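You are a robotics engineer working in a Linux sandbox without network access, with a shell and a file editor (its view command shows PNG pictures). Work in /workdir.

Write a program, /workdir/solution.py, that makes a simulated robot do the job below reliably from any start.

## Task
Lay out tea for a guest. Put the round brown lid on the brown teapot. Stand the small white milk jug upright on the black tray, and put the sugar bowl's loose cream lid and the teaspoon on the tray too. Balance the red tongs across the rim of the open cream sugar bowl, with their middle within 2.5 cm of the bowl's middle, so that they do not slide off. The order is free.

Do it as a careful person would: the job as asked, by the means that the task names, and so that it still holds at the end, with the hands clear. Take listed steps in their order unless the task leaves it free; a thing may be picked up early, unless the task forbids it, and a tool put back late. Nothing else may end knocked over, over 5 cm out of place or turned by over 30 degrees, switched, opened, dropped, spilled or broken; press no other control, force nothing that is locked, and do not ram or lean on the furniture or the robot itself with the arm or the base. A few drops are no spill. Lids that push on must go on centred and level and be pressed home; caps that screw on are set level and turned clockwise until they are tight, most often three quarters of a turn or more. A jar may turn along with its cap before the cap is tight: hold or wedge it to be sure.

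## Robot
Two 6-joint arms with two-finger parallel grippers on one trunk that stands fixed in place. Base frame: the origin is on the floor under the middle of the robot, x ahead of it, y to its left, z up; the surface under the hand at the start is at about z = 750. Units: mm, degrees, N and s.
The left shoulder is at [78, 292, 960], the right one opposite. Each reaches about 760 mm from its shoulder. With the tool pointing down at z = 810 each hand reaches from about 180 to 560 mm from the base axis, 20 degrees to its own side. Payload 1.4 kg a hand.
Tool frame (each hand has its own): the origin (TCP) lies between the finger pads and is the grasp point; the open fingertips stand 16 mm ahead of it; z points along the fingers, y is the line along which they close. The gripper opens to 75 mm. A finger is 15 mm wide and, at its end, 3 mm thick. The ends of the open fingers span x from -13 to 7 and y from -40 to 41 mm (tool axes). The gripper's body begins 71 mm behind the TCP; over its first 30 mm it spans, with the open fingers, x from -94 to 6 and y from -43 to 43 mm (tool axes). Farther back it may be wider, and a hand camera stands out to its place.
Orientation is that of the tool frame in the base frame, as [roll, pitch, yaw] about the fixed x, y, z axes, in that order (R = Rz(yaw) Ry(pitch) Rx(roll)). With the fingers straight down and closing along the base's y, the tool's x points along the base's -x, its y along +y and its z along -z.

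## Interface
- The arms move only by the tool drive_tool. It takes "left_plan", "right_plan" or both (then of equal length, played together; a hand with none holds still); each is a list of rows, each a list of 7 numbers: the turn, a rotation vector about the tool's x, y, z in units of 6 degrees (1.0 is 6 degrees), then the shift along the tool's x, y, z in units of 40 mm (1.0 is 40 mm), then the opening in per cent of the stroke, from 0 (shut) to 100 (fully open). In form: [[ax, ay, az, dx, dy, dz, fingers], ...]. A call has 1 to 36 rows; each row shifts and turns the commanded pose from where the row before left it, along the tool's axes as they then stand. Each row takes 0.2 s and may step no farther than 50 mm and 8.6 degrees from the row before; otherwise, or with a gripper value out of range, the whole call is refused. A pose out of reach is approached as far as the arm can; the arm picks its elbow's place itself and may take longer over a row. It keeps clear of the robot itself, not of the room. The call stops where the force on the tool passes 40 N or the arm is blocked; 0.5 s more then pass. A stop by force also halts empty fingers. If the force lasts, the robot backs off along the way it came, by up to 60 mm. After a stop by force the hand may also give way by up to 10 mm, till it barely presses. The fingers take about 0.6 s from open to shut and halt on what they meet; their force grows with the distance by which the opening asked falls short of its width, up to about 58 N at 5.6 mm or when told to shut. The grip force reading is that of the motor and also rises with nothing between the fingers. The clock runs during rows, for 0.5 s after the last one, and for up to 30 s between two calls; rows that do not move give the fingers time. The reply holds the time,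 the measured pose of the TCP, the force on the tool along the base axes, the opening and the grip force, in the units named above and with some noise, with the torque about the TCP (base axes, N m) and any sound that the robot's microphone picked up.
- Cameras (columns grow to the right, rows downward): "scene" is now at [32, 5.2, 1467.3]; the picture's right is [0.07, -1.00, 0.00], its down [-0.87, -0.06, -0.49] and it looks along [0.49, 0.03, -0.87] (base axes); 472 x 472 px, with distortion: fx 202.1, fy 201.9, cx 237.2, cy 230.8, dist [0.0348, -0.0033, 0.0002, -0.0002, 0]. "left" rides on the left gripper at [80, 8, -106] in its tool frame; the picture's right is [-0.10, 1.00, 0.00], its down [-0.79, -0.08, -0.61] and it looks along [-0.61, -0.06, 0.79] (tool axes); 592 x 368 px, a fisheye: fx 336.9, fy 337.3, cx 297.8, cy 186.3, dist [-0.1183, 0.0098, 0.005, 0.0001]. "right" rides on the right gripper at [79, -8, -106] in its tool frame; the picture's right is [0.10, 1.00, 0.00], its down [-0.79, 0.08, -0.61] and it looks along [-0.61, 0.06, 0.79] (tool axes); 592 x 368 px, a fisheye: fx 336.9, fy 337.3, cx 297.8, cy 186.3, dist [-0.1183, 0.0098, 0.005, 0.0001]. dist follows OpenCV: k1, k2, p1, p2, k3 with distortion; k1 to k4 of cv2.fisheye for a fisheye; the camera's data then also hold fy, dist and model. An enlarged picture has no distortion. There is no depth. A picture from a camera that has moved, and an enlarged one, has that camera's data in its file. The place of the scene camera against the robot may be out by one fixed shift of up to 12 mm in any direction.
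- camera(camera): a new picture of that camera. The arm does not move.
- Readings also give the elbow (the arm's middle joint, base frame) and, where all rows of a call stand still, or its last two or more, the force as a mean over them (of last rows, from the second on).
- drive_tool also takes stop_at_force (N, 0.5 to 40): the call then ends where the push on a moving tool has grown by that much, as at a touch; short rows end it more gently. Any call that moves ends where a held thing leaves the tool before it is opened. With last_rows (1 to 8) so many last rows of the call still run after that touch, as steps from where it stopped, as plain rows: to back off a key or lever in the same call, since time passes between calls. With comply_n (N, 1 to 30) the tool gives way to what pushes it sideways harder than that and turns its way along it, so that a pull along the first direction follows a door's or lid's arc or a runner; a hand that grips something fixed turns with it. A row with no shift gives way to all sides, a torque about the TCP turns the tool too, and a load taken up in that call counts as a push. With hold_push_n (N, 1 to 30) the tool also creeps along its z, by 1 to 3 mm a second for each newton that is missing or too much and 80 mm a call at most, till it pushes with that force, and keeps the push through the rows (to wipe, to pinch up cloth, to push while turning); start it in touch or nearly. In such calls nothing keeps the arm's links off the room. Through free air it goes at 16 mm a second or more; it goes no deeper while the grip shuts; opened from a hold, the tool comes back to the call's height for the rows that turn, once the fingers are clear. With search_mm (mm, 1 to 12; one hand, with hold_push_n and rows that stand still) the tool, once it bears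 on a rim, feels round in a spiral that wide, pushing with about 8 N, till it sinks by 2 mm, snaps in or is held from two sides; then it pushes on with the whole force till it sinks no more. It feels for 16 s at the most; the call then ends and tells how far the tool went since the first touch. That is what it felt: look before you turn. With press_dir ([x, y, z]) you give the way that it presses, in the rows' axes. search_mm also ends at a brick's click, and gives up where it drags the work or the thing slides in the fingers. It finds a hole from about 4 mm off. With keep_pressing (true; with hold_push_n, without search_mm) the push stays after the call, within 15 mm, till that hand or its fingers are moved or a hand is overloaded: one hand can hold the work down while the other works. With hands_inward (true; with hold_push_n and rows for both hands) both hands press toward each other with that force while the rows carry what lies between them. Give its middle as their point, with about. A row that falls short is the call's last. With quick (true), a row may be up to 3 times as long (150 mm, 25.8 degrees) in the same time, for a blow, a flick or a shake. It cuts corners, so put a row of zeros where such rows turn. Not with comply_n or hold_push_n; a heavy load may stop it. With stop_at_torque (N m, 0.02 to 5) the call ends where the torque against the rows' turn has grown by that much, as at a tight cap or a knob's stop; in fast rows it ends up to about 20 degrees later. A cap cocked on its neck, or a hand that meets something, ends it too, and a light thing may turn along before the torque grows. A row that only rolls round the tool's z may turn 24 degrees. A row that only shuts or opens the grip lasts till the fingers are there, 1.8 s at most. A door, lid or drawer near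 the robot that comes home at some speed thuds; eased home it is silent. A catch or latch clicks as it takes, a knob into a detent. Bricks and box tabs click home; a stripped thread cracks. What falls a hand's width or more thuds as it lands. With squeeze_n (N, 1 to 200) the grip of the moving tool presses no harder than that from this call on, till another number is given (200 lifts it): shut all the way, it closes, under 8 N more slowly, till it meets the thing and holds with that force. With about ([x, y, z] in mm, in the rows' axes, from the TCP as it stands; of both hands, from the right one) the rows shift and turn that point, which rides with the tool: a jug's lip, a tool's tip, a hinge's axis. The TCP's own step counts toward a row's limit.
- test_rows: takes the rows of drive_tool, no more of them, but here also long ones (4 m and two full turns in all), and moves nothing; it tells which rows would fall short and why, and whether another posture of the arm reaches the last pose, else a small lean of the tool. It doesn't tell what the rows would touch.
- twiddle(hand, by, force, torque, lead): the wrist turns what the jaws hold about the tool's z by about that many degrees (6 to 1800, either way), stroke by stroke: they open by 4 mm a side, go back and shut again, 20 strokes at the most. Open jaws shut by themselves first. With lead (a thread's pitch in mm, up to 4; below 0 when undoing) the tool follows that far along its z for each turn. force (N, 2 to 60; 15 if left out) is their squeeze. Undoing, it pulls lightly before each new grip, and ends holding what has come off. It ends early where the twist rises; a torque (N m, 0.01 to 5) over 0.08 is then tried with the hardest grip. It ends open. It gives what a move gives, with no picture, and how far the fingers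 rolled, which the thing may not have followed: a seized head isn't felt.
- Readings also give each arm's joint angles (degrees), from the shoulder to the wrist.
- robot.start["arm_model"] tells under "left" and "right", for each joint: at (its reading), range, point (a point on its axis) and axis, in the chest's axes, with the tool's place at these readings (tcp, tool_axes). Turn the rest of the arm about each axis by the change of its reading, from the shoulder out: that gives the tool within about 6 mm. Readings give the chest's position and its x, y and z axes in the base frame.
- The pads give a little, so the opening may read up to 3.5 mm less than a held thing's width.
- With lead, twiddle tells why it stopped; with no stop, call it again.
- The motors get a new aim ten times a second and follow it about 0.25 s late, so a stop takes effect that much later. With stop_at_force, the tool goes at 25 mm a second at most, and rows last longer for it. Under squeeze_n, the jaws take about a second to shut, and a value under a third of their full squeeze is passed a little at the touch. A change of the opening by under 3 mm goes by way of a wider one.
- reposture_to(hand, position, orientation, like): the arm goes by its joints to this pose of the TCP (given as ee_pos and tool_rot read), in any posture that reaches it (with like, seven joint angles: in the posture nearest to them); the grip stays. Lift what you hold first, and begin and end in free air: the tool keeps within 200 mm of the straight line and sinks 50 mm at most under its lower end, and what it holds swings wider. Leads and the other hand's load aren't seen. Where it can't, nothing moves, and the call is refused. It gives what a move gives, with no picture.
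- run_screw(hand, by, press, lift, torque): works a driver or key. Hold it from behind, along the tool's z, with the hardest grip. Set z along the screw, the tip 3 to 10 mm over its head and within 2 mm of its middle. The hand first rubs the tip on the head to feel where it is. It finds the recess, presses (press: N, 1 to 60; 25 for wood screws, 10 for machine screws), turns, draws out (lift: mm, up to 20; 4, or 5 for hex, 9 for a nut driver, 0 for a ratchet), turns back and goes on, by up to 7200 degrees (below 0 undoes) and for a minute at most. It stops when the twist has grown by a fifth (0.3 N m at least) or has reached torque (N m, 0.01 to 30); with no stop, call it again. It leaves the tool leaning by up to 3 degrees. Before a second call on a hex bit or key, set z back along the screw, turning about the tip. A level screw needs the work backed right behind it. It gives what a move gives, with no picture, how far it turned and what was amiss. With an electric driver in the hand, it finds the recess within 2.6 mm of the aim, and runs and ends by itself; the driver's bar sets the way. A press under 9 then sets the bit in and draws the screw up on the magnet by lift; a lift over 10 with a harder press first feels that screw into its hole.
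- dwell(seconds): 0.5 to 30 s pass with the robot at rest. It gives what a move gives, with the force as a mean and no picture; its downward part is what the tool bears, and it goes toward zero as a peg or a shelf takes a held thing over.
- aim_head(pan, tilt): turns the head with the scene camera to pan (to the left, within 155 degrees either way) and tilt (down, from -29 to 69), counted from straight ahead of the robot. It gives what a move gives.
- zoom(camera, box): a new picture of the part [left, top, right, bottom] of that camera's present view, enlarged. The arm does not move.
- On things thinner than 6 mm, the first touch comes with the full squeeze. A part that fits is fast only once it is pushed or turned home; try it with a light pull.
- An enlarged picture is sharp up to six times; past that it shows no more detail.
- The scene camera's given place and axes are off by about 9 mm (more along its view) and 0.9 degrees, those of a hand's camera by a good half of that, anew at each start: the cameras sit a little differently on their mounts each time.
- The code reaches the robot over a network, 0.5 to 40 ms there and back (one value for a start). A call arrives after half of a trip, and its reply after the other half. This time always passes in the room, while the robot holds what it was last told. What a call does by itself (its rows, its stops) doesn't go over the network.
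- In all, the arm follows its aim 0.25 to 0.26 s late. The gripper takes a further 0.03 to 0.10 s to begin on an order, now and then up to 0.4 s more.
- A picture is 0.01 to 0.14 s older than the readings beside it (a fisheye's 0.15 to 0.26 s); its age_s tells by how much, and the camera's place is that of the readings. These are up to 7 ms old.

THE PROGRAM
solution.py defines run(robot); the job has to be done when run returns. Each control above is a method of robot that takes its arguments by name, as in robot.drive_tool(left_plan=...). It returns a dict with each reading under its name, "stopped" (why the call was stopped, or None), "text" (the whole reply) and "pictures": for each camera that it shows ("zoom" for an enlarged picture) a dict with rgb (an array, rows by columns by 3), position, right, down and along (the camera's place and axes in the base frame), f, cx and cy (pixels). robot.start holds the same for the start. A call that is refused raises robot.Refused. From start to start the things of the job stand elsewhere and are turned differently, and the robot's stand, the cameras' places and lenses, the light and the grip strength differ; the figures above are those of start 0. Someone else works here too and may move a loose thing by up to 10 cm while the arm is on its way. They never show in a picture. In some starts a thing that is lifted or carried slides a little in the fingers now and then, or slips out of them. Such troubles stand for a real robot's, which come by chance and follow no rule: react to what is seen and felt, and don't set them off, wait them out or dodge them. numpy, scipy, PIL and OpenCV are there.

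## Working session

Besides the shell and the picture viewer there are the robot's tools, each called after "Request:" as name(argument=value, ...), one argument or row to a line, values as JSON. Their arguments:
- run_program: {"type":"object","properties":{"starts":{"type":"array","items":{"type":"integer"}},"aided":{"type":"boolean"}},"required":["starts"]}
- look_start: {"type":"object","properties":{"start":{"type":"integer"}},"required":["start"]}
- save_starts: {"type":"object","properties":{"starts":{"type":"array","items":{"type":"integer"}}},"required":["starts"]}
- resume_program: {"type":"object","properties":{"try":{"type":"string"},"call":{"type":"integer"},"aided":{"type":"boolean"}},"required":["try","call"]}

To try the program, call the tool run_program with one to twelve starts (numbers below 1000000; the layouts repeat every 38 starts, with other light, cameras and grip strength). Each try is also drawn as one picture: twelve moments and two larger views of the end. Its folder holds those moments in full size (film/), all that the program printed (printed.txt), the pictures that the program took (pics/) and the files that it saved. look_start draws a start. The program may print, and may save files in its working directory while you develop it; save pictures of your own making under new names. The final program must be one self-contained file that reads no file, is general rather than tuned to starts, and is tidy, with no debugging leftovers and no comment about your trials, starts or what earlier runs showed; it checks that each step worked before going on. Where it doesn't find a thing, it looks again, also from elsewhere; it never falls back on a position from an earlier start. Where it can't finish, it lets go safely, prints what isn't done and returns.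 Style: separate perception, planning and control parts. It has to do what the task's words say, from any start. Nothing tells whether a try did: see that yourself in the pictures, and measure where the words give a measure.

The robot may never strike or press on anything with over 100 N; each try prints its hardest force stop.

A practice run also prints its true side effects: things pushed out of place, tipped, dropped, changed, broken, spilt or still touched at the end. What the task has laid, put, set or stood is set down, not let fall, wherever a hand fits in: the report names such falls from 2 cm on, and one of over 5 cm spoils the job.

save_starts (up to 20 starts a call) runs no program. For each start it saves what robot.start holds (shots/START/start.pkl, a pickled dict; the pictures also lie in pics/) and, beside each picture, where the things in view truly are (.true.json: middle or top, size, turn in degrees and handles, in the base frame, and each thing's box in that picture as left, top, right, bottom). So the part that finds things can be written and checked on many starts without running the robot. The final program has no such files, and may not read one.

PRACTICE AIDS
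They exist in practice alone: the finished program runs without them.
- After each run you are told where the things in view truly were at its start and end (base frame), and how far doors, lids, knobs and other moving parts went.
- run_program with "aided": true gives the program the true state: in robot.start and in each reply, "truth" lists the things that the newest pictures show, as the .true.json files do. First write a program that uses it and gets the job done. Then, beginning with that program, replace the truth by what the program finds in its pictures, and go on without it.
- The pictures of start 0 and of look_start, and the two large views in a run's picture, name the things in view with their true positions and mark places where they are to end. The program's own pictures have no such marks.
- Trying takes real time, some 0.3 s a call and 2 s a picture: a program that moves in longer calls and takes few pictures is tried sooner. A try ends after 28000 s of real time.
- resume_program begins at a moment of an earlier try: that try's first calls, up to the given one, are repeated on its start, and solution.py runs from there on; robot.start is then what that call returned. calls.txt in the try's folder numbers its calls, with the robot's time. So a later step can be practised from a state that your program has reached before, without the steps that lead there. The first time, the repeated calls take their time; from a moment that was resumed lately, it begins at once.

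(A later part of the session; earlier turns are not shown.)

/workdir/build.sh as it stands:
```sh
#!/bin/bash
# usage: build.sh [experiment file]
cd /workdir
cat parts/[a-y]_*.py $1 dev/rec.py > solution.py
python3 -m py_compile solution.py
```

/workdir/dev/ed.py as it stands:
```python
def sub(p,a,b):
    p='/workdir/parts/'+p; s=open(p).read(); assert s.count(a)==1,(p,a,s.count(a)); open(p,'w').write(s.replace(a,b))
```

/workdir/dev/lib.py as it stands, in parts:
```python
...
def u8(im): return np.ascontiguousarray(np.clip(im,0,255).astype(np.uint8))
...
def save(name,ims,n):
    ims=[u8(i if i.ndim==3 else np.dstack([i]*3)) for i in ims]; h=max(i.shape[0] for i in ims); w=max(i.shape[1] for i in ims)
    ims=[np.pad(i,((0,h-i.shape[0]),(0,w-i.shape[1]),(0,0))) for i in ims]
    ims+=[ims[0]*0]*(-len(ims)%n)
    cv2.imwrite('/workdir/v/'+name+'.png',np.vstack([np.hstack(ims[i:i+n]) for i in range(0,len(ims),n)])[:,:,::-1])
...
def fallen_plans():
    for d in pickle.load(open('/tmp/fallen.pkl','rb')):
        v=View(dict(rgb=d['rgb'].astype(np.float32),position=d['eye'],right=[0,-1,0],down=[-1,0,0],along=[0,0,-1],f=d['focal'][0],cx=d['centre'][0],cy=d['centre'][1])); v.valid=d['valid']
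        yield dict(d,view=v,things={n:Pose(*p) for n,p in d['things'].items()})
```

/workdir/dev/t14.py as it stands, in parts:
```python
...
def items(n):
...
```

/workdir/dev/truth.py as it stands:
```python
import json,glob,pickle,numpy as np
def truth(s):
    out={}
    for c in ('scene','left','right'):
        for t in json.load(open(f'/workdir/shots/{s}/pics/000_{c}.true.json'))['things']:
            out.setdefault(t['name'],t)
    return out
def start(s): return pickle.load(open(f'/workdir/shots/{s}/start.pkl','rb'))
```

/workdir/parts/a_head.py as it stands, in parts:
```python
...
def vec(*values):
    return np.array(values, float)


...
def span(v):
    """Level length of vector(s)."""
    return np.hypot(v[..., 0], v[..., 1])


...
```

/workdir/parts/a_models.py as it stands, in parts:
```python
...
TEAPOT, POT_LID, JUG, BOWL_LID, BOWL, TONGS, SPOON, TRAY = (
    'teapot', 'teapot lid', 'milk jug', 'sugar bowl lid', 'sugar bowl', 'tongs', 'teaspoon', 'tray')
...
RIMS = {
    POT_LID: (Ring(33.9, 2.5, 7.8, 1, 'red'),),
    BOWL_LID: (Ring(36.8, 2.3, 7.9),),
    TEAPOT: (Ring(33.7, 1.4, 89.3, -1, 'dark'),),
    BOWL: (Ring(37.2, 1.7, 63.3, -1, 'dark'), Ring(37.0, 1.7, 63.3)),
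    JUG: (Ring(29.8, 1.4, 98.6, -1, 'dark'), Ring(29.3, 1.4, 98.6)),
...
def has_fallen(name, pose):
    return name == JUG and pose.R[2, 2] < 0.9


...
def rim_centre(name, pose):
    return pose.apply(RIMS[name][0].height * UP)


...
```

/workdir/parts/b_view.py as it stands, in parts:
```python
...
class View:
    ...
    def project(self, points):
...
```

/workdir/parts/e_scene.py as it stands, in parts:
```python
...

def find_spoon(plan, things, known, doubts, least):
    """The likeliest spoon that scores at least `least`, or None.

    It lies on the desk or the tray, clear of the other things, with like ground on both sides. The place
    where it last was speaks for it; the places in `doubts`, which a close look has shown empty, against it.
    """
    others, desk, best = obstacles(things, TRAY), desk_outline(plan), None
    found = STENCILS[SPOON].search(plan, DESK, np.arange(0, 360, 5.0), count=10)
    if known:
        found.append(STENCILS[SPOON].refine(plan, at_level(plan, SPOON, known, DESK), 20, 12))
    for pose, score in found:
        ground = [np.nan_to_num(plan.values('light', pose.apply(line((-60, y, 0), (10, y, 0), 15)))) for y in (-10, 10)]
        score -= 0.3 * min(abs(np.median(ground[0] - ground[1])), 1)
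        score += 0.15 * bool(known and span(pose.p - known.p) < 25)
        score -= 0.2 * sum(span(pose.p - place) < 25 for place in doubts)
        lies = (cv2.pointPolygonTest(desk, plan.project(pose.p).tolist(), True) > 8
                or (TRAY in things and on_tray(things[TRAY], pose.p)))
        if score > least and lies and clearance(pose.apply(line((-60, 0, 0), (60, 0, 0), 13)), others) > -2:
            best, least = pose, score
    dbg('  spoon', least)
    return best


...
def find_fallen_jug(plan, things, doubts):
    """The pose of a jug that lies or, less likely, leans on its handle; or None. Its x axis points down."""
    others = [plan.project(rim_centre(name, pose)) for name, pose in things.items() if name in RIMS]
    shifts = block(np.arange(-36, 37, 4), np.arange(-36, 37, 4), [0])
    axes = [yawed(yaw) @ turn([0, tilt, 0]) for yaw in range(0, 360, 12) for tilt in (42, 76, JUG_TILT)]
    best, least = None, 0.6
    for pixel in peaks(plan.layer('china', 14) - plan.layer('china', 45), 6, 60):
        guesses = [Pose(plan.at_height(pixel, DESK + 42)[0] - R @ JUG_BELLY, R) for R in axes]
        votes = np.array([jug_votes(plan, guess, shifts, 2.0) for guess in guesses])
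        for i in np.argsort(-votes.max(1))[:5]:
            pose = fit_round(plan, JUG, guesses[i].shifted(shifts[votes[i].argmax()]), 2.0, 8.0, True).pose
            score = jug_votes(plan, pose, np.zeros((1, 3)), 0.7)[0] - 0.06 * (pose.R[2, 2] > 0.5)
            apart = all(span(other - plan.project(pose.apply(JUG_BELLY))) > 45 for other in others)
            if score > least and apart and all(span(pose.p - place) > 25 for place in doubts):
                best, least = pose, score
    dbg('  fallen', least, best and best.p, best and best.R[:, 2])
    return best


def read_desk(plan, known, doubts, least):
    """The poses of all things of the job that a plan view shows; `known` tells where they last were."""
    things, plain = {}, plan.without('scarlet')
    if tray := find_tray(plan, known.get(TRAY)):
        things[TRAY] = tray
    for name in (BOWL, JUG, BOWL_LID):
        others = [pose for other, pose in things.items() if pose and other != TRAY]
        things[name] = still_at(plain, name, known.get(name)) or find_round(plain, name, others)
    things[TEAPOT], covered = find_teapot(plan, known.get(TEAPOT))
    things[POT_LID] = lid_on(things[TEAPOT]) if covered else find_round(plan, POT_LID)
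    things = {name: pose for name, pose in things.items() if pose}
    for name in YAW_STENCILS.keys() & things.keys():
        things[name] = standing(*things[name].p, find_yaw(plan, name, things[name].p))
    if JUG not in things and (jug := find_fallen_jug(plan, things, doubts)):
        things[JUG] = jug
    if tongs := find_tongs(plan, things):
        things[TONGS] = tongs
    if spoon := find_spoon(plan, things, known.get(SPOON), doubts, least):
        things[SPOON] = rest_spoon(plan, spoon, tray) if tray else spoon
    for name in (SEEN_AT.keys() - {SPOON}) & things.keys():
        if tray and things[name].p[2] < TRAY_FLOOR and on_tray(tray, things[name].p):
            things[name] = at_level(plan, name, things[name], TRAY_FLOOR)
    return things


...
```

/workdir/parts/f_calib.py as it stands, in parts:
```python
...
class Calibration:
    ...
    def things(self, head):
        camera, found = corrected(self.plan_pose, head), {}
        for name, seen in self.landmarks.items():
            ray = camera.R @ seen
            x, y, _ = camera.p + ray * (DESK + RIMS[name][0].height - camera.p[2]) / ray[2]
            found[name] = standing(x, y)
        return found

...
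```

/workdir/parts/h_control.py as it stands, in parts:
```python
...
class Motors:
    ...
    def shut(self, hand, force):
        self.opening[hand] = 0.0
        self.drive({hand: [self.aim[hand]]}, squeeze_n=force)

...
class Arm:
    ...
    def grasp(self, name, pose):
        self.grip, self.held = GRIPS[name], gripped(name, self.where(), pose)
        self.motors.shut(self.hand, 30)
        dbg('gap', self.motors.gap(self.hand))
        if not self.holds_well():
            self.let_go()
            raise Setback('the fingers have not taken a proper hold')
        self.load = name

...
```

```bash
cd /workdir; grep -v nudge runs/045_start2/dbg.txt | cut -c1-260 | sed -n 1,400p | grep -v "^[0-9]* [0-9.]*   \(spoon\|tongs\)" | tail -120
```

```text
286        TRUE milk jug [ 392. -346.  841.    1.] 17.0 
288 293.1   held 0.89 [4.83 0.96 9.2 ] tilt [0.03 0.54 0.04]
288 293.1   tray 0 0
288 293.1   tray 6 5
288 293.1   tray 0 0
288 293.1   tray 3 3
289        TRUE milk jug [ 393. -344.  837.    2.] 16.0 
290        TRUE milk jug [ 394. -343.  833.    2.] 15.0 
291        TRUE milk jug [ 395. -343.  831.    2.] 15.0 
292        TRUE milk jug [ 394. -341.  825.    3.] 15.0 
293        TRUE milk jug [ 394. -342.  821.    3.] 15.0 
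294        TRUE milk jug [ 394. -342.  817.    3.] 15.0 
295        TRUE milk jug [ 395. -342.  814.    3.] 15.0 
296        TRUE milk jug [ 395. -342.  809.    2.] 15.0 
297        TRUE milk jug [ 395. -342.  806.    3.] 15.0 
299 302.1   touch 2.1
301        TRUE milk jug [ 395. -339.  805.    0.] 15.0 
317 312.7 survey 8 26 {'tray': [417.8, -272.4, 750.0, 90.8], 'sugar bowl': [368.3, 96.6, 750.0, 0.0], 'milk jug': [386.8, -344.6, 755.0, 12.0], 'sugar bowl lid': [581.3, 61.9, 750.0, 0.0], 'teapot': [541.4, 358.4, 750.0, -51.0], 'teapot lid': [572.8, 177.1, 75
317 312.7 TOPPLE [ 466.95 -275.29  755.  ] -48 22.86
321 323.1   locate milk jug 0.82 [-4.5   0.51 -1.62] [-0.02  0.01]
325 325.8   locate milk jug 0.75 [-1.18 -0.91  0.78] [0.   0.01]
333 331.8 pad at [ 0.65  1.03 10.29] 754.15
334 333.3 gap 60.9
335        TRUE milk jug [ 390. -338.  805.    1.] 16.0 
336        TRUE milk jug [ 386. -337.  805.    2.] 16.0 
337        TRUE milk jug [ 386. -337.  807.    3.] 16.0 
338        TRUE milk jug [ 390. -339.  812.    2.] 16.0 
339        TRUE milk jug [ 392. -340.  820.    1.] 16.0 
340        TRUE milk jug [ 394. -341.  825.    1.] 16.0 
341        TRUE milk jug [ 395. -341.  831.    1.] 16.0 
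343 339.6   held 0.42 [ 1.26 -1.15  6.37] tilt [ 0.4  -6.9  -0.41]
343 339.6 topple failed there is no way to carry it
344        TRUE milk jug [ 393. -341.  838.    1.] 16.0 
345        TRUE milk jug [ 395. -342.  842.    1.] 16.0 
346 342.8 carry 0.22 [ 381.09 -345.02  754.15] 0.0
347        TRUE milk jug [ 380. -338.  836.   10.] 7.0 
349 349.4   held 0.66 [ 1.26 -1.15  6.37] tilt [0. 0. 0.]
349 349.4   tray 0 0
349 349.4   tray 0 0
349 349.4   tray 5 5
349 349.4   tray 0 0
350        TRUE milk jug [ 390. -340.  833.    9.] 6.0 
351        TRUE milk jug [ 394. -341.  832.    8.] 6.0 
352        TRUE milk jug [ 393. -341.  827.    8.] 6.0 
353        TRUE milk jug [ 393. -340.  823.    8.] 6.0 
354        TRUE milk jug [ 394. -340.  819.    7.] 6.0 
355        TRUE milk jug [ 394. -340.  815.    7.] 6.0 
356        TRUE milk jug [ 394. -340.  812.    7.] 6.0 
357        TRUE milk jug [ 393. -340.  808.    7.] 6.0 
358        TRUE milk jug [ 395. -340.  806.    7.] 6.0 
359        TRUE milk jug [ 398. -341.  806.    6.] 6.0 
360        TRUE milk jug [ 401. -341.  806.    6.] 6.0 
360 358.5   touch 4.71
362        TRUE milk jug [ 396. -339.  805.    0.] 7.0 
377 369.5 survey 8 26 {'tray': [417.3, -270.7, 750.0, 90.8], 'sugar bowl': [368.3, 96.6, 750.0, 0.0], 'milk jug': [386.4, -341.2, 755.0, 6.0], 'sugar bowl lid': [581.2, 61.9, 750.0, 0.0], 'teapot': [541.4, 358.4, 750.0, -51.0], 'teapot lid': [572.8, 177.0, 750
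377 369.5 MOVE milk jug right 0.43 True 25.0 [ 382.25 -340.7   842.06] [ 418.38 -350.66  755.  ]
380 379.2   locate milk jug 0.82 [-7.44 -0.23  1.13] [-0.02  0.02]
385 382.7   locate milk jug 0.8 [ 2.11 -0.99 -1.15] [-0.02  0.01]
393 388.9 pad at [-0.17  0.03 11.48] 754.97
394 390.6 gap 60.7
395        TRUE milk jug [ 394. -339.  805.    1.] 7.0 
396        TRUE milk jug [ 387. -338.  805.    2.] 7.0 
397        TRUE milk jug [ 390. -339.  813.    2.] 7.0 
398        TRUE milk jug [ 395. -340.  820.    2.] 7.0 
399        TRUE milk jug [ 394. -340.  826.    1.] 7.0 
400        TRUE milk jug [ 394. -340.  831.    1.] 7.0 
402 396.2   held 0.75 [-2.01  0.37 10.01] tilt [ 0.76 -0.97 -0.35]
402 396.2 carry 0.43 [ 418.38 -350.66  755.  ] 0.06
403        TRUE milk jug [ 419. -344.  837.    3.] 6.0 
405 403.7   held 0.81 [-2.01  0.37 10.01] tilt [0. 0. 0.]
405 403.7   tray 0 0
405 403.7   tray 0 0
405 403.7   tray 7 7
405 403.7   tray 2 2
406        TRUE milk jug [ 423. -344.  832.    4.] 6.0 
407        TRUE milk jug [ 435. -348.  833.    2.] 6.0 
408        TRUE milk jug [ 435. -349.  830.    2.] 6.0 
409        TRUE milk jug [ 431. -348.  824.    2.] 6.0 
410        TRUE milk jug [ 433. -347.  822.    2.] 6.0 
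411        TRUE milk jug [ 430. -347.  818.    2.] 6.0 
412        TRUE milk jug [ 432. -347.  813.    2.] 6.0 
413        TRUE milk jug [ 431. -347.  810.    2.] 6.0 
414        TRUE milk jug [ 430. -347.  806.    2.] 6.0 
415        TRUE milk jug [ 433. -348.  806.    2.] 6.0 
416 412.8   touch 1.31
418        TRUE milk jug [ 432. -347.  805.    0.] 6.0 
433 422.7 survey 8 25 {'tray': [417.8, -269.8, 750.0, 90.8], 'sugar bowl': [368.3, 96.6, 750.0, 0.0], 'milk jug': [423.5, -348.1, 755.0, 3.0], 'sugar bowl lid': [581.2, 61.9, 750.0, 0.0], 'teapot': [541.4, 358.4, 750.0, -51.0], 'teapot lid': [572.8, 177.1, 750
433 422.7 TOPPLE [ 415.48 -353.94  755.  ] -48 46.19
436 432.9   locate milk jug 0.79 [-6.47 -0.83 -0.74] [-0.    0.01]
442 437.3   locate milk jug 0.75 [ 0.62 -0.69 -0.06] [-0.    0.01]
450 443.4 pad at [ 0.    0.82 10.77] 754.2
451 444.7 gap 60.5
452        TRUE milk jug [ 430. -347.  805.    1.] 6.0 
453        TRUE milk jug [ 423. -346.  805.    2.] 6.0 
454        TRUE milk jug [ 420. -345.  806.    4.] 5.0 
455        TRUE milk jug [ 424. -346.  809.    3.] 6.0 
456        TRUE milk jug [ 432. -347.  819.    1.] 6.0 
457        TRUE milk jug [ 432. -347.  825.    1.] 5.0 
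458        TRUE milk jug [ 433. -348.  828.    1.] 5.0 
459        TRUE milk jug [ 431. -347.  831.    1.] 5.0 
461 451.7   held 0.6 [ 0.   -0.   10.77] tilt [0. 0. 0.]
461 451.7 carry 1.93 [ 388.97 -374.32  779.89] 23.1
462        TRUE milk jug [ 419. -339.  847.   48.] 56.0 
464 459.3   held 0.77 [ 0.   -0.   10.77] tilt [0. 0. 0.]
465        TRUE milk jug [ 417. -342.  841.   49.] 57.0 
466        TRUE milk jug [ 419. -341.  838.   48.] 57.0 
467        TRUE milk jug [ 418. -341.  834.   49.] 57.0 
468        TRUE milk jug [ 418. -341.  831.   49.] 57.0 
469        TRUE milk jug [ 417. -341.  826.   49.] 57.0 
470        TRUE milk jug [ 418. -341.  820.   49.] 57.0 
471        TRUE milk jug [ 419. -341.  817.   49.] 57.0 
472        TRUE milk jug [ 418. -341.  813.   49.] 57.0 
473        TRUE milk jug [ 417. -341.  808.   49.] 57.0 
474        TRUE milk jug [ 416. -341.  804.   49.] 57.0 
475        TRUE milk jug [ 417. -341.  800.   49.] 57.0 
476        TRUE milk jug [ 419. -342.  795.   49.] 57.0 
480        TRUE milk jug [ 421. -344.  794.   49.] 61.0 
488        TRUE milk jug [ 450. -358.  785.   76.] 97.0 
498 483.5   fallen 0.6 None None
498 483.5 survey 7 25 {'tray': [418.7, -272.4, 750.0, 90.8], 'sugar bowl': [368.3, 96.6, 750.0, 0.0], 'sugar bowl lid': [581.3, 61.9, 750.0, 0.0], 'teapot': [541.4, 358.4, 750.0, -51.0], 'teapot lid': [572.8, 177.1, 750.0, 0.0], 'tongs': [317.8, 306.0, 750.0, 
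```

```bash
cd /workdir; grep -v nudge runs/045_start4/dbg.txt | cut -c1-260 | grep -v "^[0-9]* [0-9.]*   \(spoon\|tongs\)" | tail -60; echo ======; grep -v nudge runs/045_start5/dbg.txt | cut -c1-220 | grep -v "^[0-9]* [0-9.]*   \(spoon\|tongs\)" | tail -70
```

```text
50 50.7   locate milk jug 0.75 [ 1.7  -2.11 -0.34] [-0.01 -0.01]
58 56.5 pad at [-0.45  0.14 10.19] 749.84
59 57.8 gap 60.5
62        TRUE milk jug [554. -13. 800.   1.] 0.0 
63        TRUE milk jug [552. -15. 800.   2.] 0.0 
65        TRUE milk jug [552. -14. 803.   3.] 0.0 
66        TRUE milk jug [554. -12. 807.   2.] 0.0 
67        TRUE milk jug [558. -10. 818.   1.] 0.0 
68        TRUE milk jug [557. -10. 820.   1.] 0.0 
69        TRUE milk jug [556. -11. 822.   1.] 0.0 
71 65.9   held 0.5 [0.21 0.31 4.44] tilt [ 0.27 -7.43 -0.27]
71 65.9 carry 4.46 [ 393.88 -171.75  779.89] 46.2
72        TRUE milk jug [ 443. -171.  857.   50.] -23.0 
74 73.4   held 0.52 [ 2.72 -0.12  6.28] tilt [-0.46 -0.86  0.42]
76        TRUE milk jug [ 443. -171.  851.   52.] -23.0 
77        TRUE milk jug [ 444. -171.  849.   52.] -23.0 
78        TRUE milk jug [ 443. -171.  844.   52.] -23.0 
79        TRUE milk jug [ 442. -171.  839.   52.] -23.0 
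80        TRUE milk jug [ 443. -171.  836.   52.] -23.0 
81        TRUE milk jug [ 442. -171.  830.   52.] -23.0 
83        TRUE milk jug [ 443. -171.  824.   52.] -23.0 
84        TRUE milk jug [ 440. -172.  818.   52.] -24.0 
85        TRUE milk jug [ 442. -171.  817.   52.] -23.0 
86        TRUE milk jug [ 445. -170.  815.   52.] -23.0 
87        TRUE milk jug [ 444. -171.  811.   52.] -23.0 
88        TRUE milk jug [ 444. -170.  809.   52.] -23.0 
90        TRUE milk jug [ 436. -172.  804.   53.] -24.0 
91        TRUE milk jug [ 432. -173.  797.   54.] -25.0 
94        TRUE milk jug [ 430. -173.  797.   53.] -23.0 
95        TRUE milk jug [ 430. -170.  794.   49.] -28.0 
102        TRUE milk jug [ 435. -153.  785.   78.] -77.0 
103        TRUE milk jug [ 434. -154.  785.   76.] -76.0 
112 100.1   fallen 0.78 [ 381.03 -143.69  799.81] [ 1.    0.03 -0.04]
112 100.1 survey 8 19 {'tray': [374.9, -237.3, 750.0, 86.1], 'sugar bowl': [336.0, 225.8, 750.0, 0.0], 'sugar bowl lid': [586.8, 83.2, 750.0, 0.0], 'teapot': [601.6, 425.9, 750.0, -63.0], 'teapot lid': [553.3, 199.7, 750.0, 0.0], 'milk jug': [381.0, -143.7, 79
112 100.1 MOVE milk jug right 13.91 False 0.0 [ 458.92 -140.99  806.47] [434.31  63.29 790.87]
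117 117.1   locate fallen 0.55 [ 6.01 -3.66 -8.84] [1.   0.04 0.04]
123 121.1   locate fallen 0.68 [ 0.71 -1.68 -0.29] [1.   0.03 0.06]
131 126.9 pad at [ 1.41  0.56 11.84] 782.67
132        TRUE milk jug [ 435. -158.  789.   80.] -78.0 
132 128.2 gap 61.9
135        TRUE milk jug [ 433. -158.  788.   76.] -76.0 
136        TRUE milk jug [ 435. -158.  788.   69.] -72.0 
137        TRUE milk jug [ 441. -157.  790.   65.] -69.0 
138        TRUE milk jug [ 444. -156.  792.   62.] -68.0 
139        TRUE milk jug [ 446. -156.  793.   59.] -66.0 
140        TRUE milk jug [ 448. -156.  794.   57.] -65.0 
141        TRUE milk jug [ 448. -156.  796.   54.] -64.0 
143 135.8   held 0.27 [11.49  0.61 15.83] tilt [-0.12 -8.45  0.89]
143 135.8 carry 8.69 [434.31  63.29 790.87] 14.76
144        TRUE milk jug [465. -24. 800.  31.] -123.0 
144 142.7       stop: stopped in row 27 (right hand): the force on the tool passed its limit at 40 N (the readings are from after the stop); the commanded pose is now the measured one
144 142.7 SETBACK the right arm was stopped
151        TRUE milk jug [498. -57. 784.  95.] -153.0 
166 158.1   fallen 0.6 None None
166 158.1 survey 7 12 {'tray': [374.7, -238.2, 750.0, 86.1], 'sugar bowl': [336.0, 225.8, 750.0, 0.0], 'sugar bowl lid': [586.7, 83.2, 750.0, 0.0], 'teapot': [601.6, 425.8, 750.0, -63.0], 'teapot lid': [553.3, 199.7, 750.0, 0.0], 'tongs': [391.3, 452.4, 750.0,
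166 158.1 MOVE milk jug left 17.32 False 45.0 [ 458.57 -146.55  794.41] [436.46 152.91 790.87]
173 177.2   locate fallen 0.12 [-6.49 19.04  1.47] [1.   0.01 0.05]
173 177.2 SETBACK the hand camera does not find the milk jug
190 188.6   fallen 0.6 None None
190 188.6 survey 7 13 {'tray': [374.7, -238.0, 750.0, 86.1], 'sugar bowl': [335.9, 225.8, 750.0, 0.0], 'sugar bowl lid': [586.7, 83.2, 750.0, 0.0], 'teapot': [601.6, 425.8, 750.0, -63.0], 'teapot lid': [553.3, 199.7, 750.0, 0.0], 'tongs': [391.3, 453.3, 750.0,
======
190        TRUE milk jug [420.   2. 822.  76.] 154.0 
191        TRUE milk jug [421.   3. 828.  76.] 156.0 
192        TRUE milk jug [421.   3. 830.  76.] 156.0 
194 192.7   held 0.51 [ 0.89  0.   10.88] tilt [0. 0. 0.]
194 192.7 carry 7.22 [ 405.83 -358.    755.  ] 37.04
195        TRUE milk jug [ 436. -299.  872.   23.] -28.0 
196        TRUE milk jug [ 410. -375.  838.    2.] -87.0 
198 205.5   held 0.78 [-0.88  0.35  8.74] tilt [ 0.05 -0.45  0.05]
198 205.5   tray 0 0
198 205.5   tray 6 6
198 205.5   tray 0 0
198 205.5   tray 7 7
199        TRUE milk jug [ 412. -373.  835.    1.] -88.0 
200        TRUE milk jug [ 415. -372.  834.    0.] -88.0 
202        TRUE milk jug [ 416. -372.  830.    1.] -88.0 
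203        TRUE milk jug [ 414. -370.  827.    1.] -88.0 
204        TRUE milk jug [ 414. -370.  823.    1.] -88.0 
205        TRUE milk jug [ 412. -369.  817.    1.] -88.0 
206        TRUE milk jug [ 413. -368.  814.    1.] -88.0 
207        TRUE milk jug [ 414. -369.  810.    1.] -88.0 
208        TRUE milk jug [ 418. -371.  807.    1.] -88.0 
209        TRUE milk jug [ 417. -370.  805.    1.] -88.0 
210 214.9   touch -1.34
228 225.2 survey 8 42 {'tray': [406.0, -278.7, 750.0, 89.9], 'sugar bowl': [336.6, 127.3, 750.0, 0.0], 'milk jug': [413.3, -357.6, 755.0, -87.0], 'sugar bowl lid': [624.6, 35.3, 750.0, 0.0], 'teapot': [669.4, 438.3, 750.
228 225.2 TOPPLE [461.37   6.44 750.  ] 42 -19.11
231 234.8   locate milk jug 0.77 [-3.79  1.01  1.77] [-0.    0.03]
236 238.2   locate milk jug 0.75 [ 0.35 -2.61 -2.53] [-0.01  0.04]
244 244.0 pad at [ 0.41 -0.52 10.85] 754.24
245 245.5 gap 60.0
247        TRUE milk jug [ 410. -368.  805.    1.] -89.0 
248        TRUE milk jug [ 414. -369.  812.    1.] -89.0 
249        TRUE milk jug [ 414. -369.  816.    1.] -89.0 
250        TRUE milk jug [ 416. -369.  823.    1.] -89.0 
251        TRUE milk jug [ 416. -369.  826.    1.] -89.0 
252        TRUE milk jug [ 415. -369.  832.    1.] -89.0 
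254 251.5   held 0.56 [-2.21 -0.12 14.25] tilt [-0.98 -0.36  0.26]
254 251.5 carry 2.67 [489.96  15.87 771.56] 3.74
255        TRUE milk jug [464.   0. 844.  39.] 7.0 
257 258.9   held 0.67 [-2.21 -0.12 14.25] tilt [0. 0. 0.]
258        TRUE milk jug [469.   7. 837.  40.] 8.0 
259        TRUE milk jug [472.  11. 835.  41.] 7.0 
260        TRUE milk jug [476.  16. 836.  43.] 6.0 
261        TRUE milk jug [474.  13. 831.  43.] 6.0 
262        TRUE milk jug [473.  13. 827.  42.] 6.0 
263        TRUE milk jug [473.  13. 822.  42.] 7.0 
264        TRUE milk jug [473.  13. 819.  43.] 7.0 
265        TRUE milk jug [473.  14. 816.  43.] 7.0 
266        TRUE milk jug [475.  15. 816.  43.] 6.0 
269        TRUE milk jug [431.  -2. 806.  76.] -20.0 
286 279.8 survey 7 16 {'tray': [406.0, -277.3, 750.0, 89.9], 'sugar bowl': [336.6, 127.3, 750.0, 0.0], 'milk jug': [348.6, -24.6, 750.0, -27.0], 'sugar bowl lid': [624.5, 35.3, 750.0, 0.0], 'teapot': [669.4, 438.3, 750.0
286 279.8 MOVE milk jug right 2.95 True 20.0 [345.3  -23.66 837.4 ] [ 405.83 -357.33  755.  ]
289 290.9   locate milk jug 0.27 [-21.04  -1.67   7.5 ] [0.01 0.01]
289 290.9 SETBACK the hand camera does not find the milk jug
306 301.7 survey 7 16 {'tray': [406.0, -277.3, 750.0, 89.9], 'sugar bowl': [336.6, 127.3, 750.0, 0.0], 'milk jug': [348.6, -24.7, 750.0, -27.0], 'sugar bowl lid': [624.6, 35.3, 750.0, 0.0], 'teapot': [669.4, 438.3, 750.0
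306 301.7 MOVE milk jug right 3.28 True 20.0 [345.8  -22.63 837.4 ] [ 405.83 -357.33  755.  ]
309 312.5   locate milk jug 0.26 [-15.44   7.59   4.04] [0.03 0.02]
309 312.5 SETBACK the hand camera does not find the milk jug
327 323.8 survey 7 16 {'tray': [406.2, -276.7, 750.0, 89.9], 'sugar bowl': [336.9, 127.5, 750.0, 0.0], 'milk jug': [348.8, -24.7, 750.0, -27.0], 'sugar bowl lid': [624.6, 35.3, 750.0, 0.0], 'teapot': [669.5, 438.3, 750.0
327 323.8 MOVE milk jug right 3.4 True 10.0 [347.2  -23.89 837.85] [ 406.05 -356.67  755.  ]
330 334.5   locate milk jug 0.21 [16.4  17.78 -7.  ] [-0.01  0.01]
330 334.5 SETBACK the hand camera does not find the milk jug
347 345.1 survey 7 16 {'tray': [406.2, -276.4, 750.0, 89.9], 'sugar bowl': [336.8, 127.5, 750.0, 0.0], 'milk jug': [348.7, -24.5, 750.0, -27.0], 'sugar bowl lid': [624.6, 35.3, 750.0, 0.0], 'teapot': [669.5, 438.4, 750.0
347 345.1 MOVE milk jug right 3.4 True 30.0 [344.17 -22.31 836.66] [ 406.05 -356.44  755.  ]
350 355.7   locate milk jug 0.3 [-19.68   6.56  -3.71] [-0.02  0.  ]
350 355.7 SETBACK the hand camera does not find the milk jug
367 366.3 survey 7 16 {'tray': [406.4, -277.8, 750.0, 89.2], 'sugar bowl': [336.8, 127.5, 750.0, 0.0], 'milk jug': [348.5, -24.4, 750.0, -27.0], 'sugar bowl lid': [624.7, 35.3, 750.0, 0.0], 'teapot': [669.5, 438.3, 750.0
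367 366.3 MOVE milk jug right 3.41 True 20.0 [345.07 -24.66 837.4 ] [ 423.4  -358.01  755.  ]
370 376.8   locate milk jug 0.39 [-6.43 -9.44 -4.66] [-0.    0.01]
370 376.8 SETBACK the hand camera does not find the milk jug
387 387.4 survey 7 15 {'tray': [406.2, -276.4, 750.0, 89.9], 'sugar bowl': [336.8, 127.5, 750.0, 0.0], 'milk jug': [348.6, -24.6, 750.0, -27.0], 'sugar bowl lid': [624.6, 35.3, 750.0, 0.0], 'teapot': [669.5, 438.4, 750.0
```

```bash
cd /workdir/dev; cat t98.py t100.py; cat ../parts/c_rims.py; grep -n "JUG" ../parts/a_models.py
```

```text
"""collect plan views with a fallen jug (truth) and some without any jug -> /tmp/fallen.pkl"""
from lib import *
out=[]
for run in ['037_start15','041_start240']+[d.split('/')[-1] for d in sorted(glob.glob('/workdir/runs/04[4-9]_*')+glob.glob('/workdir/runs/05*'))]:
    if 'TOPPLE' not in open(f'/workdir/runs/{run}/dbg.txt').read() and run[:3] not in ('037','041'): continue
    last=None
    for o in views(run,'plan'):
        t=[t for t in (o['truth'] or []) if 'jug' in t['name']]
        if not t or (t[0].get('tilt') or 0)<20: continue
        t=t[0]
        if last is not None and np.abs(vec(*t['centre'])-last).max()<4: continue
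        last=vec(*t['centre']); v=o['view']
        out.append(dict(run=run,i=o['i'],t=t,rgb=v.rgb.astype(np.float16),eye=v.pose.p,focal=v.focal,centre=v.centre,valid=v.valid,things={n:(p.p,p.R) for n,p in o['things'].items()}))
        print(run,o['i'],t['centre'],t['tilt'],t['yaw'],t['handles'])
pickle.dump(out,open('/tmp/fallen.pkl','wb'))
from lib import *
import lib
for k,d in enumerate(fallen_plans()):
    if d['t']['centre'][2]>900 or k%2!=int(sys.argv[1]) or k<int((sys.argv+[0])[2]): continue
    v=d['view']; c=vec(*d['t']['centre']); sc=[]; lib.dbg=lambda *a: sc.append(a[1]) if a[0]=='  fallen' else 0
    T=read_desk(v,{n:p for n,p in d['things'].items() if n!=JUG},[],0.72); g=T.get(JUG)
    if g is None: print(k,d['run'],d['i'],'NONE'); continue
    loc=g.local(c); print(k,d['run'],d['i'],np.round(sc,2),'tilt %d/%d'%(np.degrees(np.arccos(g.R[2,2])),d['t']['tilt']),'r %.0f z %.0f'%(span(loc),loc[2]),'belly z %.0f'%g.apply(JUG_BELLY)[2], SHAPES.keys()-T.keys())


# ---- Round things are found and measured by their outlines ----

def ring_contour(ring, eye):
    """Where sight lines from an eye graze a ring, and the normals there; all in the thing's frame."""
    around = ROUND if ring.radius > 10 else ROUND[::3]
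    circle = ring.radius * around + ring.height * UP
    sight = circle - eye
    normals = unit(np.abs(sight[:, 2:]) * around - np.sign(sight[:, 2:]) * (sight * around).sum(1, keepdims=True) * UP)
    return circle + ring.side * ring.tube * normals, normals


def flank_contour(flank, eye):
    profile = CubicSpline(*flank)
    z = np.linspace(flank[0][0], flank[0][-1], 26)
    radius, slope = profile(z), profile(z, 1)
    cosine = (radius - slope * (z - eye[2])) / span(eye)
    grazed = np.tile(np.abs(cosine) < 1, 2)
    angle = np.degrees(np.arccos(np.clip(cosine, -1, 1)))
    around = heading(bearing(eye) + np.r_[angle, -angle])[grazed]
    z, radius, slope = (np.tile(a, 2)[grazed, None] for a in (z, radius, slope))
    return radius * around + z * UP, unit(around - slope * UP)


def hidden_by(name, pose, eye, points, margin):
    """Which points a round thing's body, grown by `margin`, hides from an eye."""
    (heights, radii), rim = FLANKS[name], RIMS[name][0]
    if name in LIDS:
        heights, radii = (0, 6, 6.5, *heights, 40), (32, 32, rim.radius + rim.tube, *radii, 7)
    probes = pose.local(points + np.arange(2, 130, 1.5)[:, None, None] * unit(eye - points))
    outside = np.maximum(np.maximum(heights[0] - probes[..., 2], probes[..., 2] - heights[-1]),
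                         span(probes) - np.interp(probes[..., 2], heights, radii))
    return outside.min(0) < margin


def contours(view, name, pose, close, before=()):
    """A round thing's outlines as (layer, points, normals) in its own frame.

    From afar these are its rims. From close by they are all its outlines that neither the thing itself nor the
    (name, pose) pairs in `before` hide, and they may be lighter or darker than their background.
    """
    eye = pose.local(view.pose.p)
    if not close:
        return [(ring.layer, *ring_contour(ring, eye)) for ring in RIMS[name]]
    parts = [ring_contour(ring, eye) for ring in RIMS[name] + BEADS.get(name, ())] + [flank_contour(FLANKS[name], eye)]
    points, normals = map(np.concatenate, zip(*parts))
    hidden = hidden_by(name, pose, view.pose.p, pose.apply(points), -1.0)
    for other in before:
        hidden |= hidden_by(*other, view.pose.p, pose.apply(points), 1.5)
    return [('colour', points[~hidden], normals[~hidden])]


def drawn(view, pose, points, normals):
    """The pixels of contour points and their normals in the picture."""
    pixels = view.project(pose.apply(points))
    return pixels, unit(view.project(pose.apply(points + 0.1 * normals)) - pixels)


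def outline(view, ring, pose):
    return drawn(view, pose, *ring_contour(ring, pose.local(view.pose.p)))


def trace(view, layer, pixels, normals, reach):
    """The offsets along their normals of the steps in the picture near some pixels; NaN where there is none."""
    steps = np.arange(-reach - 1, reach + 1.01, 0.5)
    probes = pixels[:, None] + steps[None, :, None] * normals[:, None]
    along = normals[:, None, ::-1] * [1, -1]
    sideways = (-1.5, 0, 1.5) if layer == 'colour' else (0,)
    profile = np.mean([sample(view.layer(layer), probes + side * along) for side in sideways], 0)
    fall = profile[:, :-2] - profile[:, 2:]
    if layer == 'colour':
        fall = np.sqrt((fall**2).mean(-1) + 4 * fall.var(-1))
    best = np.argmax(fall * np.exp(-0.5 * (steps[1:-1] / reach) ** 2), 1)
    rows, inner = np.arange(len(fall)), np.clip(best, 1, fall.shape[1] - 2)
    before, peak, after = fall[rows, inner - 1], fall[rows, inner], fall[rows, inner + 1]
    fine = np.clip(0.5 * (before - after) / np.minimum(before - 2 * peak + after, -1e-6), -1, 1)
    good = view.shows(probes).all(1) & (best == inner) & (peak > 0.015)
    return np.where(good, steps[1:-1][inner] + 0.5 * fine, np.nan)


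@dataclass
class Sighting:
    """A round thing as measured in one view, and the share of its outlines that the picture bears out."""
    pose: Pose
    support: float


def fit_round(view, name, guess, rise=0.0, lean=0.0, close=False, before=()):
    """Fit a round thing's pose to its outlines; `rise` (mm) and `lean` (degrees) say how far those may differ."""
    pivot = RIMS[name][0].height * UP
    spread = vec(20.0, 20.0, max(rise, 0.01), max(lean, 0.01), max(lean, 0.01))

    def posed(x):
        x = x * spread
        R = guess.R @ turn([x[3], x[4], 0.0])
        return Pose(guess.apply(pivot + x[:3]) - R @ pivot, R)

    def gaps(x):
        return ((view.project(posed(x).apply(points)) - found) * across).sum(1)

    x = np.zeros(5)
    for reach in (5, 3, 2):
        traced = []
        for layer, points, normals in contours(view, name, posed(x), close, before):
            pixels, across = drawn(view, posed(x), points, normals)
            traced.append((points, across, pixels + trace(view, layer, pixels, across, reach)[:, None] * across))
        points, across, found = map(np.concatenate, zip(*traced))
        count, good = len(points), np.isfinite(found[:, 0])
        points, across, found = points[good], across[good], found[good]
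        for _ in range(4):
            miss = gaps(x)
            slope = np.stack([gaps(x + 0.01 * e) - miss for e in np.eye(5)], 1) / 0.01
            weight = 2 / (1 + (miss / (0.3 * reach)) ** 2)
            x -= np.linalg.solve(slope.T * weight @ slope + np.eye(5), slope.T @ (weight * miss) + x)
    return Sighting(posed(x), (np.abs(gaps(x)) < 0.9).sum() / count)


def edge_weights(view, pose, points, normals):
    """What an image of edge directions holds where its edges run along an outline."""
    x, y = drawn(view, pose, points, normals)[1].T
    return np.c_[x * x - y * y, 2 * x * y]


def weighted_mean(view, image, points, weights):
    """The mean of an image times weights over points (..., n, 3); it counts for less where few are in view."""
    pixels = view.project(points)
    shown = view.shows(pixels)
    values = (sample(image, pixels).reshape(*shown.shape, -1) * weights).sum(-1)
    return (values * shown).sum(-1) / np.maximum(shown.sum(-1), 0.6 * len(weights))


def agreement(view, name, pose, before=(), shifts=np.zeros((1, 3)), spread=0.5):
    """How well a close view's edges run along a round thing's outlines, up to 1, for each shift of the thing."""
    _, points, normals = contours(view, name, pose, True, before)[0]
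    return weighted_mean(view, view.layer('edges', spread), pose.apply(points) + shifts[:, None],
                         edge_weights(view, pose, points, normals))


def sight_close(view, name, guess, reach, rise=4.0, lean=0.5, before=()):
    """The best sighting of a round thing within `reach` mm of a guess in a hand view."""
    steps = np.arange(-reach, reach + 0.1, 2.0)
    shifts = block(steps, steps, np.arange(-1.5 * rise, 1.5 * rise + 0.1, 2))
    votes = agreement(view, name, guess, before, shifts, 2.0) - 0.016 * (shifts[:, 2] / max(rise, 1)) ** 2
    found = []
    for _ in range(3):
        shift = shifts[votes.argmax()]
        votes[np.linalg.norm(shifts - shift, axis=1) < 7] = -1
        pose = fit_round(view, name, guess.shifted(shift), rise, lean, True, before).pose
        found.append(Sighting(pose, agreement(view, name, pose, before)[0]))
    return max(found, key=lambda seen: seen.support)


def slopes(view, layer):
    """Directions in which a layer falls, as two images of at most unit length."""
    key = 'slopes ' + layer
    if key not in view.layers:
        dy, dx = np.gradient(view.layer(layer, 1.2))
        length = np.hypot(dx, dy) + 0.012
        view.layers[key] = np.stack([-dx, -dy]) / length * view.valid
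    return view.layers[key]


def rim_votes(view, name, pose, reach=None):
    """How well the rim fits, from -1 to 1, when shifted by whole pixels; the middle is the unshifted rim.

    With no `reach` the result is as large as the picture and holds the fit of a rim centred on each pixel.
    """
    votes = 0.0
    for ring in RIMS[name]:
        pixels, normals = outline(view, ring, pose)
        middle = np.round(view.project(pose.apply(ring.height * UP))).astype(int)
        offsets = np.clip(np.round(pixels).astype(int) - middle, -300, 300)
        half = np.abs(offsets).max()
        for image, weights in zip(slopes(view, ring.layer), normals.T):
            kernel = np.zeros((2 * half + 1,) * 2, np.float32)
            np.add.at(kernel, (offsets[:, 1] + half, offsets[:, 0] + half), weights / len(ROUND) / len(RIMS[name]))
            if reach is None:
                votes = votes + cv2.filter2D(image, -1, kernel, borderType=cv2.BORDER_CONSTANT)
            else:
                size = 2 * (reach + half) + 1
                shift = np.float32([[1, 0, reach + half - middle[0]], [0, 1, reach + half - middle[1]]])
                votes = votes + cv2.matchTemplate(cv2.warpAffine(image, shift, (size, size)), kernel, cv2.TM_CCORR)
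    return votes


def peaks(image, count, apart):
    """The pixels of the highest values, at least `apart` pixels from each other."""
    image, found = image.copy(), []
    for _ in range(count):
        pixel = cv2.minMaxLoc(image)[3]
        found.append(vec(*pixel))
        cv2.circle(image, pixel, apart, -9.0, -1)
    return found


def disc_colour(view, pose, height, inner, outer):
    """Median light, red and blue over a ring-shaped patch of a thing."""
    points = pose.apply(np.linspace(inner, outer, 6)[:, None, None] * ROUND[::2] + height * UP)
    return vec(*[np.nanmedian(np.r_[view.values(name, points).ravel(), 0]) for name in ('light', 'red', 'blue')])


# Lowest and highest light, red and blue inside each rim.
RIM_COLOURS = {
    POT_LID: ((-1.25, 0.23, -1.0), (-0.3, 0.5, -0.45)),
    BOWL_LID: ((0.05, -0.15, 0.02), (0.8, 0.03, 0.25)),
    TEAPOT: ((-3.0, 0.1, -1.2), (-1.6, 0.9, -0.1)),
    BOWL: ((-1.1, -0.12, -0.2), (0.0, 0.08, 0.3)),
    JUG: ((-1.2, -0.12, 0.04), (-0.1, 0.04, 0.35)),
}


def has_colour(view, name, pose, height):
    lowest, highest = RIM_COLOURS[name]
    colour = disc_colour(view, pose, height, 8, RIMS[name][0].radius - 7)
    return np.all(colour > lowest) and np.all(colour < highest)


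def find_round(plan, name, others=()):
    """The likeliest pose of a round thing anywhere on the desk in a plan view, but not at one of `others`; or None."""
    height = RIMS[name][0].height
    votes = rim_votes(plan, name, standing(*plan.pose.p[:2]))
    best, best_score = None, 0.38
    for pixel in peaks(votes, 12, 20):
        pose = standing(*plan.at_height(pixel, DESK + height)[0, :2])
        if has_colour(plan, name, pose, height) and all(span(pose.p - other.p) > 45 for other in others):
            pose = fit_round(plan, name, pose).pose
            score = agreement(plan, name, pose, spread=1.0)[0]
            if score > best_score:
                best, best_score = standing(*pose.p[:2]), score
    return best
7:TEAPOT, POT_LID, JUG, BOWL_LID, BOWL, TONGS, SPOON, TRAY = (
16:JUG_BELLY, JUG_TILT = vec(0, 0, 37), 96
34:    JUG: (Ring(29.8, 1.4, 98.6, -1, 'dark'), Ring(29.3, 1.4, 98.6)),
40:    JUG: (Ring(28.0, 3.0, 3.0),),
48:    JUG: ((8, 20, 32, 44, 56, 68, 80, 94), (31.5, 35, 37.5, 36.8, 34.2, 31.3, 29.6, 30)),
57:    return name == JUG and pose.R[2, 2] < 0.9
93:    JUG: [post(37.5, 55), post(33, 72), post(31, 100), (36, 0, 71, 0, 7, 89), (-28, 0, -33, 0, 7, 100)],
99:JUG_HANDLE_AND_SPOUT = slice(3, 5)
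```

```bash
cd /workdir/dev; cat > /tmp/p.py <<'EOF'
from ed import sub
sub('e_scene.py', '''def find_spoon(plan, things, known, doubts, least):''', '''def misses_at(pose, doubts):
    """How often a close look has shown a place to be empty."""
    return sum(span(pose.p - place) < 25 for place in doubts)


def find_spoon(plan, things, known, doubts, least):''')
sub('e_scene.py', "score -= 0.2 * sum(span(pose.p - place) < 25 for place in doubts)", "score -= 0.2 * misses_at(pose, doubts)")
sub('e_scene.py', "if score > least and apart and all(span(pose.p - place) > 25 for place in doubts):", "if score > least and apart and not misses_at(pose, doubts):")
sub('e_scene.py', "others = [plan.project(rim_centre(name, pose)) for name, pose in things.items() if name in RIMS]", "others = [plan.project(rim_centre(name, things[name])) for name in (RIMS.keys() - {JUG}) & things.keys()]")
sub('e_scene.py', "    if JUG not in things and (jug := find_fallen_jug(plan, things, doubts)):", "    if (JUG not in things or misses_at(things[JUG], doubts)) and (jug := find_fallen_jug(plan, things, doubts)):")
sub('h_control.py', "self.motors.shut(self.hand, 30)", "self.motors.shut(self.hand, 55 if has_fallen(name, pose) else 30)")
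EOF
python3 /tmp/p.py; cd ..; ./build.sh dev/e37.py; cd dev; python3 t98.py | tail -9; cat lib.py | head -60
```

```text
045_start2 86 [422.0, -408.0, 790.0] 76 -95.0 [[404.0, -459.0, 783.0]]
045_start2 118 [426.0, -410.0, 787.0] 96 -94.0 [[409.0, -461.0, 775.0]]
045_start2 246 [435.0, -265.0, 784.0] 96 133.0 [[391.0, -239.0, 762.0]]
045_start2 490 [450.0, -358.0, 785.0] 76 96.0 [[458.0, -308.0, 762.0]]
045_start4 104 [434.0, -154.0, 785.0] 76 -76.0 [[459.0, -197.0, 762.0]]
045_start4 158 [498.0, -57.0, 784.0] 95 -153.0 [[457.0, -93.0, 778.0]]
045_start5 98 [485.0, -313.0, 813.0] 71 -139.0 [[483.0, -324.0, 867.0]]
045_start5 157 [421.0, 3.0, 806.0] 76 158.0 [[412.0, -3.0, 860.0]]
045_start5 278 [431.0, -2.0, 806.0] 76 -20.0 [[434.0, -12.0, 860.0]]
import os,sys,glob,pickle,time,json
sys.path.insert(0,'/workdir/dev')
for _f in sorted(glob.glob('/workdir/parts/[a-y]_*.py')): exec(compile(open(_f).read(),_f,'exec'))
from truth import truth as _truth
def truth(s): return _truth(s%38)
np.set_printoptions(precision=2,suppress=True,linewidth=170)
def load(run): return pickle.load(open(f'/workdir/runs/{run}/log.pkl','rb'))
def pic(d): return View(next(iter(d['pictures'].values())))
def u8(im): return np.ascontiguousarray(np.clip(im,0,255).astype(np.uint8))
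def draw(im,uv,s=1,col=(0,255,0),r=14):
    for u in np.atleast_2d(uv):
        if np.all(np.abs(u)<1e4): cv2.circle(im,tuple(int(k) for k in np.round(((u+.5)*s-.5)*16)),r,col,-1,cv2.LINE_AA,4)
def save(name,ims,n):
    ims=[u8(i if i.ndim==3 else np.dstack([i]*3)) for i in ims]; h=max(i.shape[0] for i in ims); w=max(i.shape[1] for i in ims)
    ims=[np.pad(i,((0,h-i.shape[0]),(0,w-i.shape[1]),(0,0))) for i in ims]
    ims+=[ims[0]*0]*(-len(ims)%n)
    cv2.imwrite('/workdir/v/'+name+'.png',np.vstack([np.hstack(ims[i:i+n]) for i in range(0,len(ims),n)])[:,:,::-1])
S9=[49,51,53,57,65,69,70,71,72,73,74]
def dbg(*a):
    if os.environ.get("D"): print(*[round(float(x),3) if isinstance(x,(float,np.floating)) else x for x in a],end=" ")
from replay import replay
def views(run,kind):
    L=load(run)
    for o in replay(run):
        if o['kind']!=kind: continue
        o=dict(o); o['things']={n:Pose(*p) for n,p in o['things'].items()}
        if kind=='hand':
            v=pic(L[o['i']][1]); hide_gripper(v,Pose(*o['mount']),o['gap']); o['view']=v.seen_from(Pose(*o['pose'])); o['tool']=Pose(*o['tool'])
        else:
            ov=pic(L[o['i']][1]); T=[pic(d) for t,d in L[o['i']+1:o['i']+9]]
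            for t in T: match_exposure(t,ov)
            cam=corrected(ov.pose,o['head']); o['view']=plan_view([v.seen_from(cam) for v in T+[ov]],cam.p,*DESK_AREA)
        yield o
def seats(f='seat'):
    for d in pickle.load(open('/tmp/'+f+'.pkl','rb')):
        p,R=d['pose']; v=View(dict(rgb=d['rgb'],position=p,right=R[:,0],down=R[:,1],along=R[:,2],f=d['focal'][0],fy=d['focal'][1],cx=d['centre'][0],cy=d['centre'][1],dist=d['dist'],model='fisheye')); v.valid=d['valid']
        yield dict(d,view=v,tool=Pose(*d['tool']),held=Pose(*d['held']),pot=Pose(*d['pot']))
def plans():
    for d in pickle.load(open('/tmp/plans.pkl','rb')):
        v=View(dict(rgb=d['rgb'],position=d['eye'],right=[0,-1,0],down=[-1,0,0],along=[0,0,-1],f=d['focal'][0],cx=d['centre'][0],cy=d['centre'][1])); v.valid=d['valid']
        yield dict(d,view=v,things={n:Pose(*p) for n,p in d['things'].items()})
def unpack(f):
    for d in pickle.load(open('/tmp/'+f+'.pkl','rb')):
        p,R=d['pose']; v=View(dict(rgb=d['rgb'],position=p,right=R[:,0],down=R[:,1],along=R[:,2],f=d['focal'][0],fy=d['focal'][1],cx=d['centre'][0],cy=d['centre'][1],dist=d['dist'],model='fisheye')); v.valid=d['valid']
        yield dict(d,view=v,**{k:Pose(*d[k]) for k in ('tool','held','pot') if k in d})
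def fallen_plans():
    for d in pickle.load(open('/tmp/fallen.pkl','rb')):
        v=View(dict(rgb=d['rgb'].astype(np.float32),position=d['eye'],right=[0,-1,0],down=[-1,0,0],along=[0,0,-1],f=d['focal'][0],cx=d['centre'][0],cy=d['centre'][1])); v.valid=d['valid']
        yield dict(d,view=v,things={n:Pose(*p) for n,p in d['things'].items()})Traceback (most recent call last):
  File "/tmp/p.py", line 1, in <module>
    from ed import sub
ModuleNotFoundError: No module named 'ed'
```

```bash
cd /workdir/dev; cp /tmp/p.py p_tmp.py; python3 p_tmp.py; cd ..; ./build.sh dev/e37.py; cd dev; cat > t102.py <<'EOF'
from lib import *
ims=[]
for k,d in enumerate(fallen_plans()):
    if d['run'][:3]!='045': continue
    v=d['view']; c=vec(*d['t']['centre']); u=np.round(v.project(c)).astype(int)
    im=v.rgb[max(u[1]-100,0):u[1]+100,max(u[0]-100,0):u[0]+100]
    im=cv2.resize(u8(im*(255 if im.max()<2 else 1)),None,fx=1.6,fy=1.6)
    cv2.putText(im,f"{k} {d['run'][4:]} {d['i']}",(4,14),0,0.5,(255,0,0),1); ims.append(im)
save('a',ims,5)
EOF
python3 t102.py
```

```text
(no output)
```

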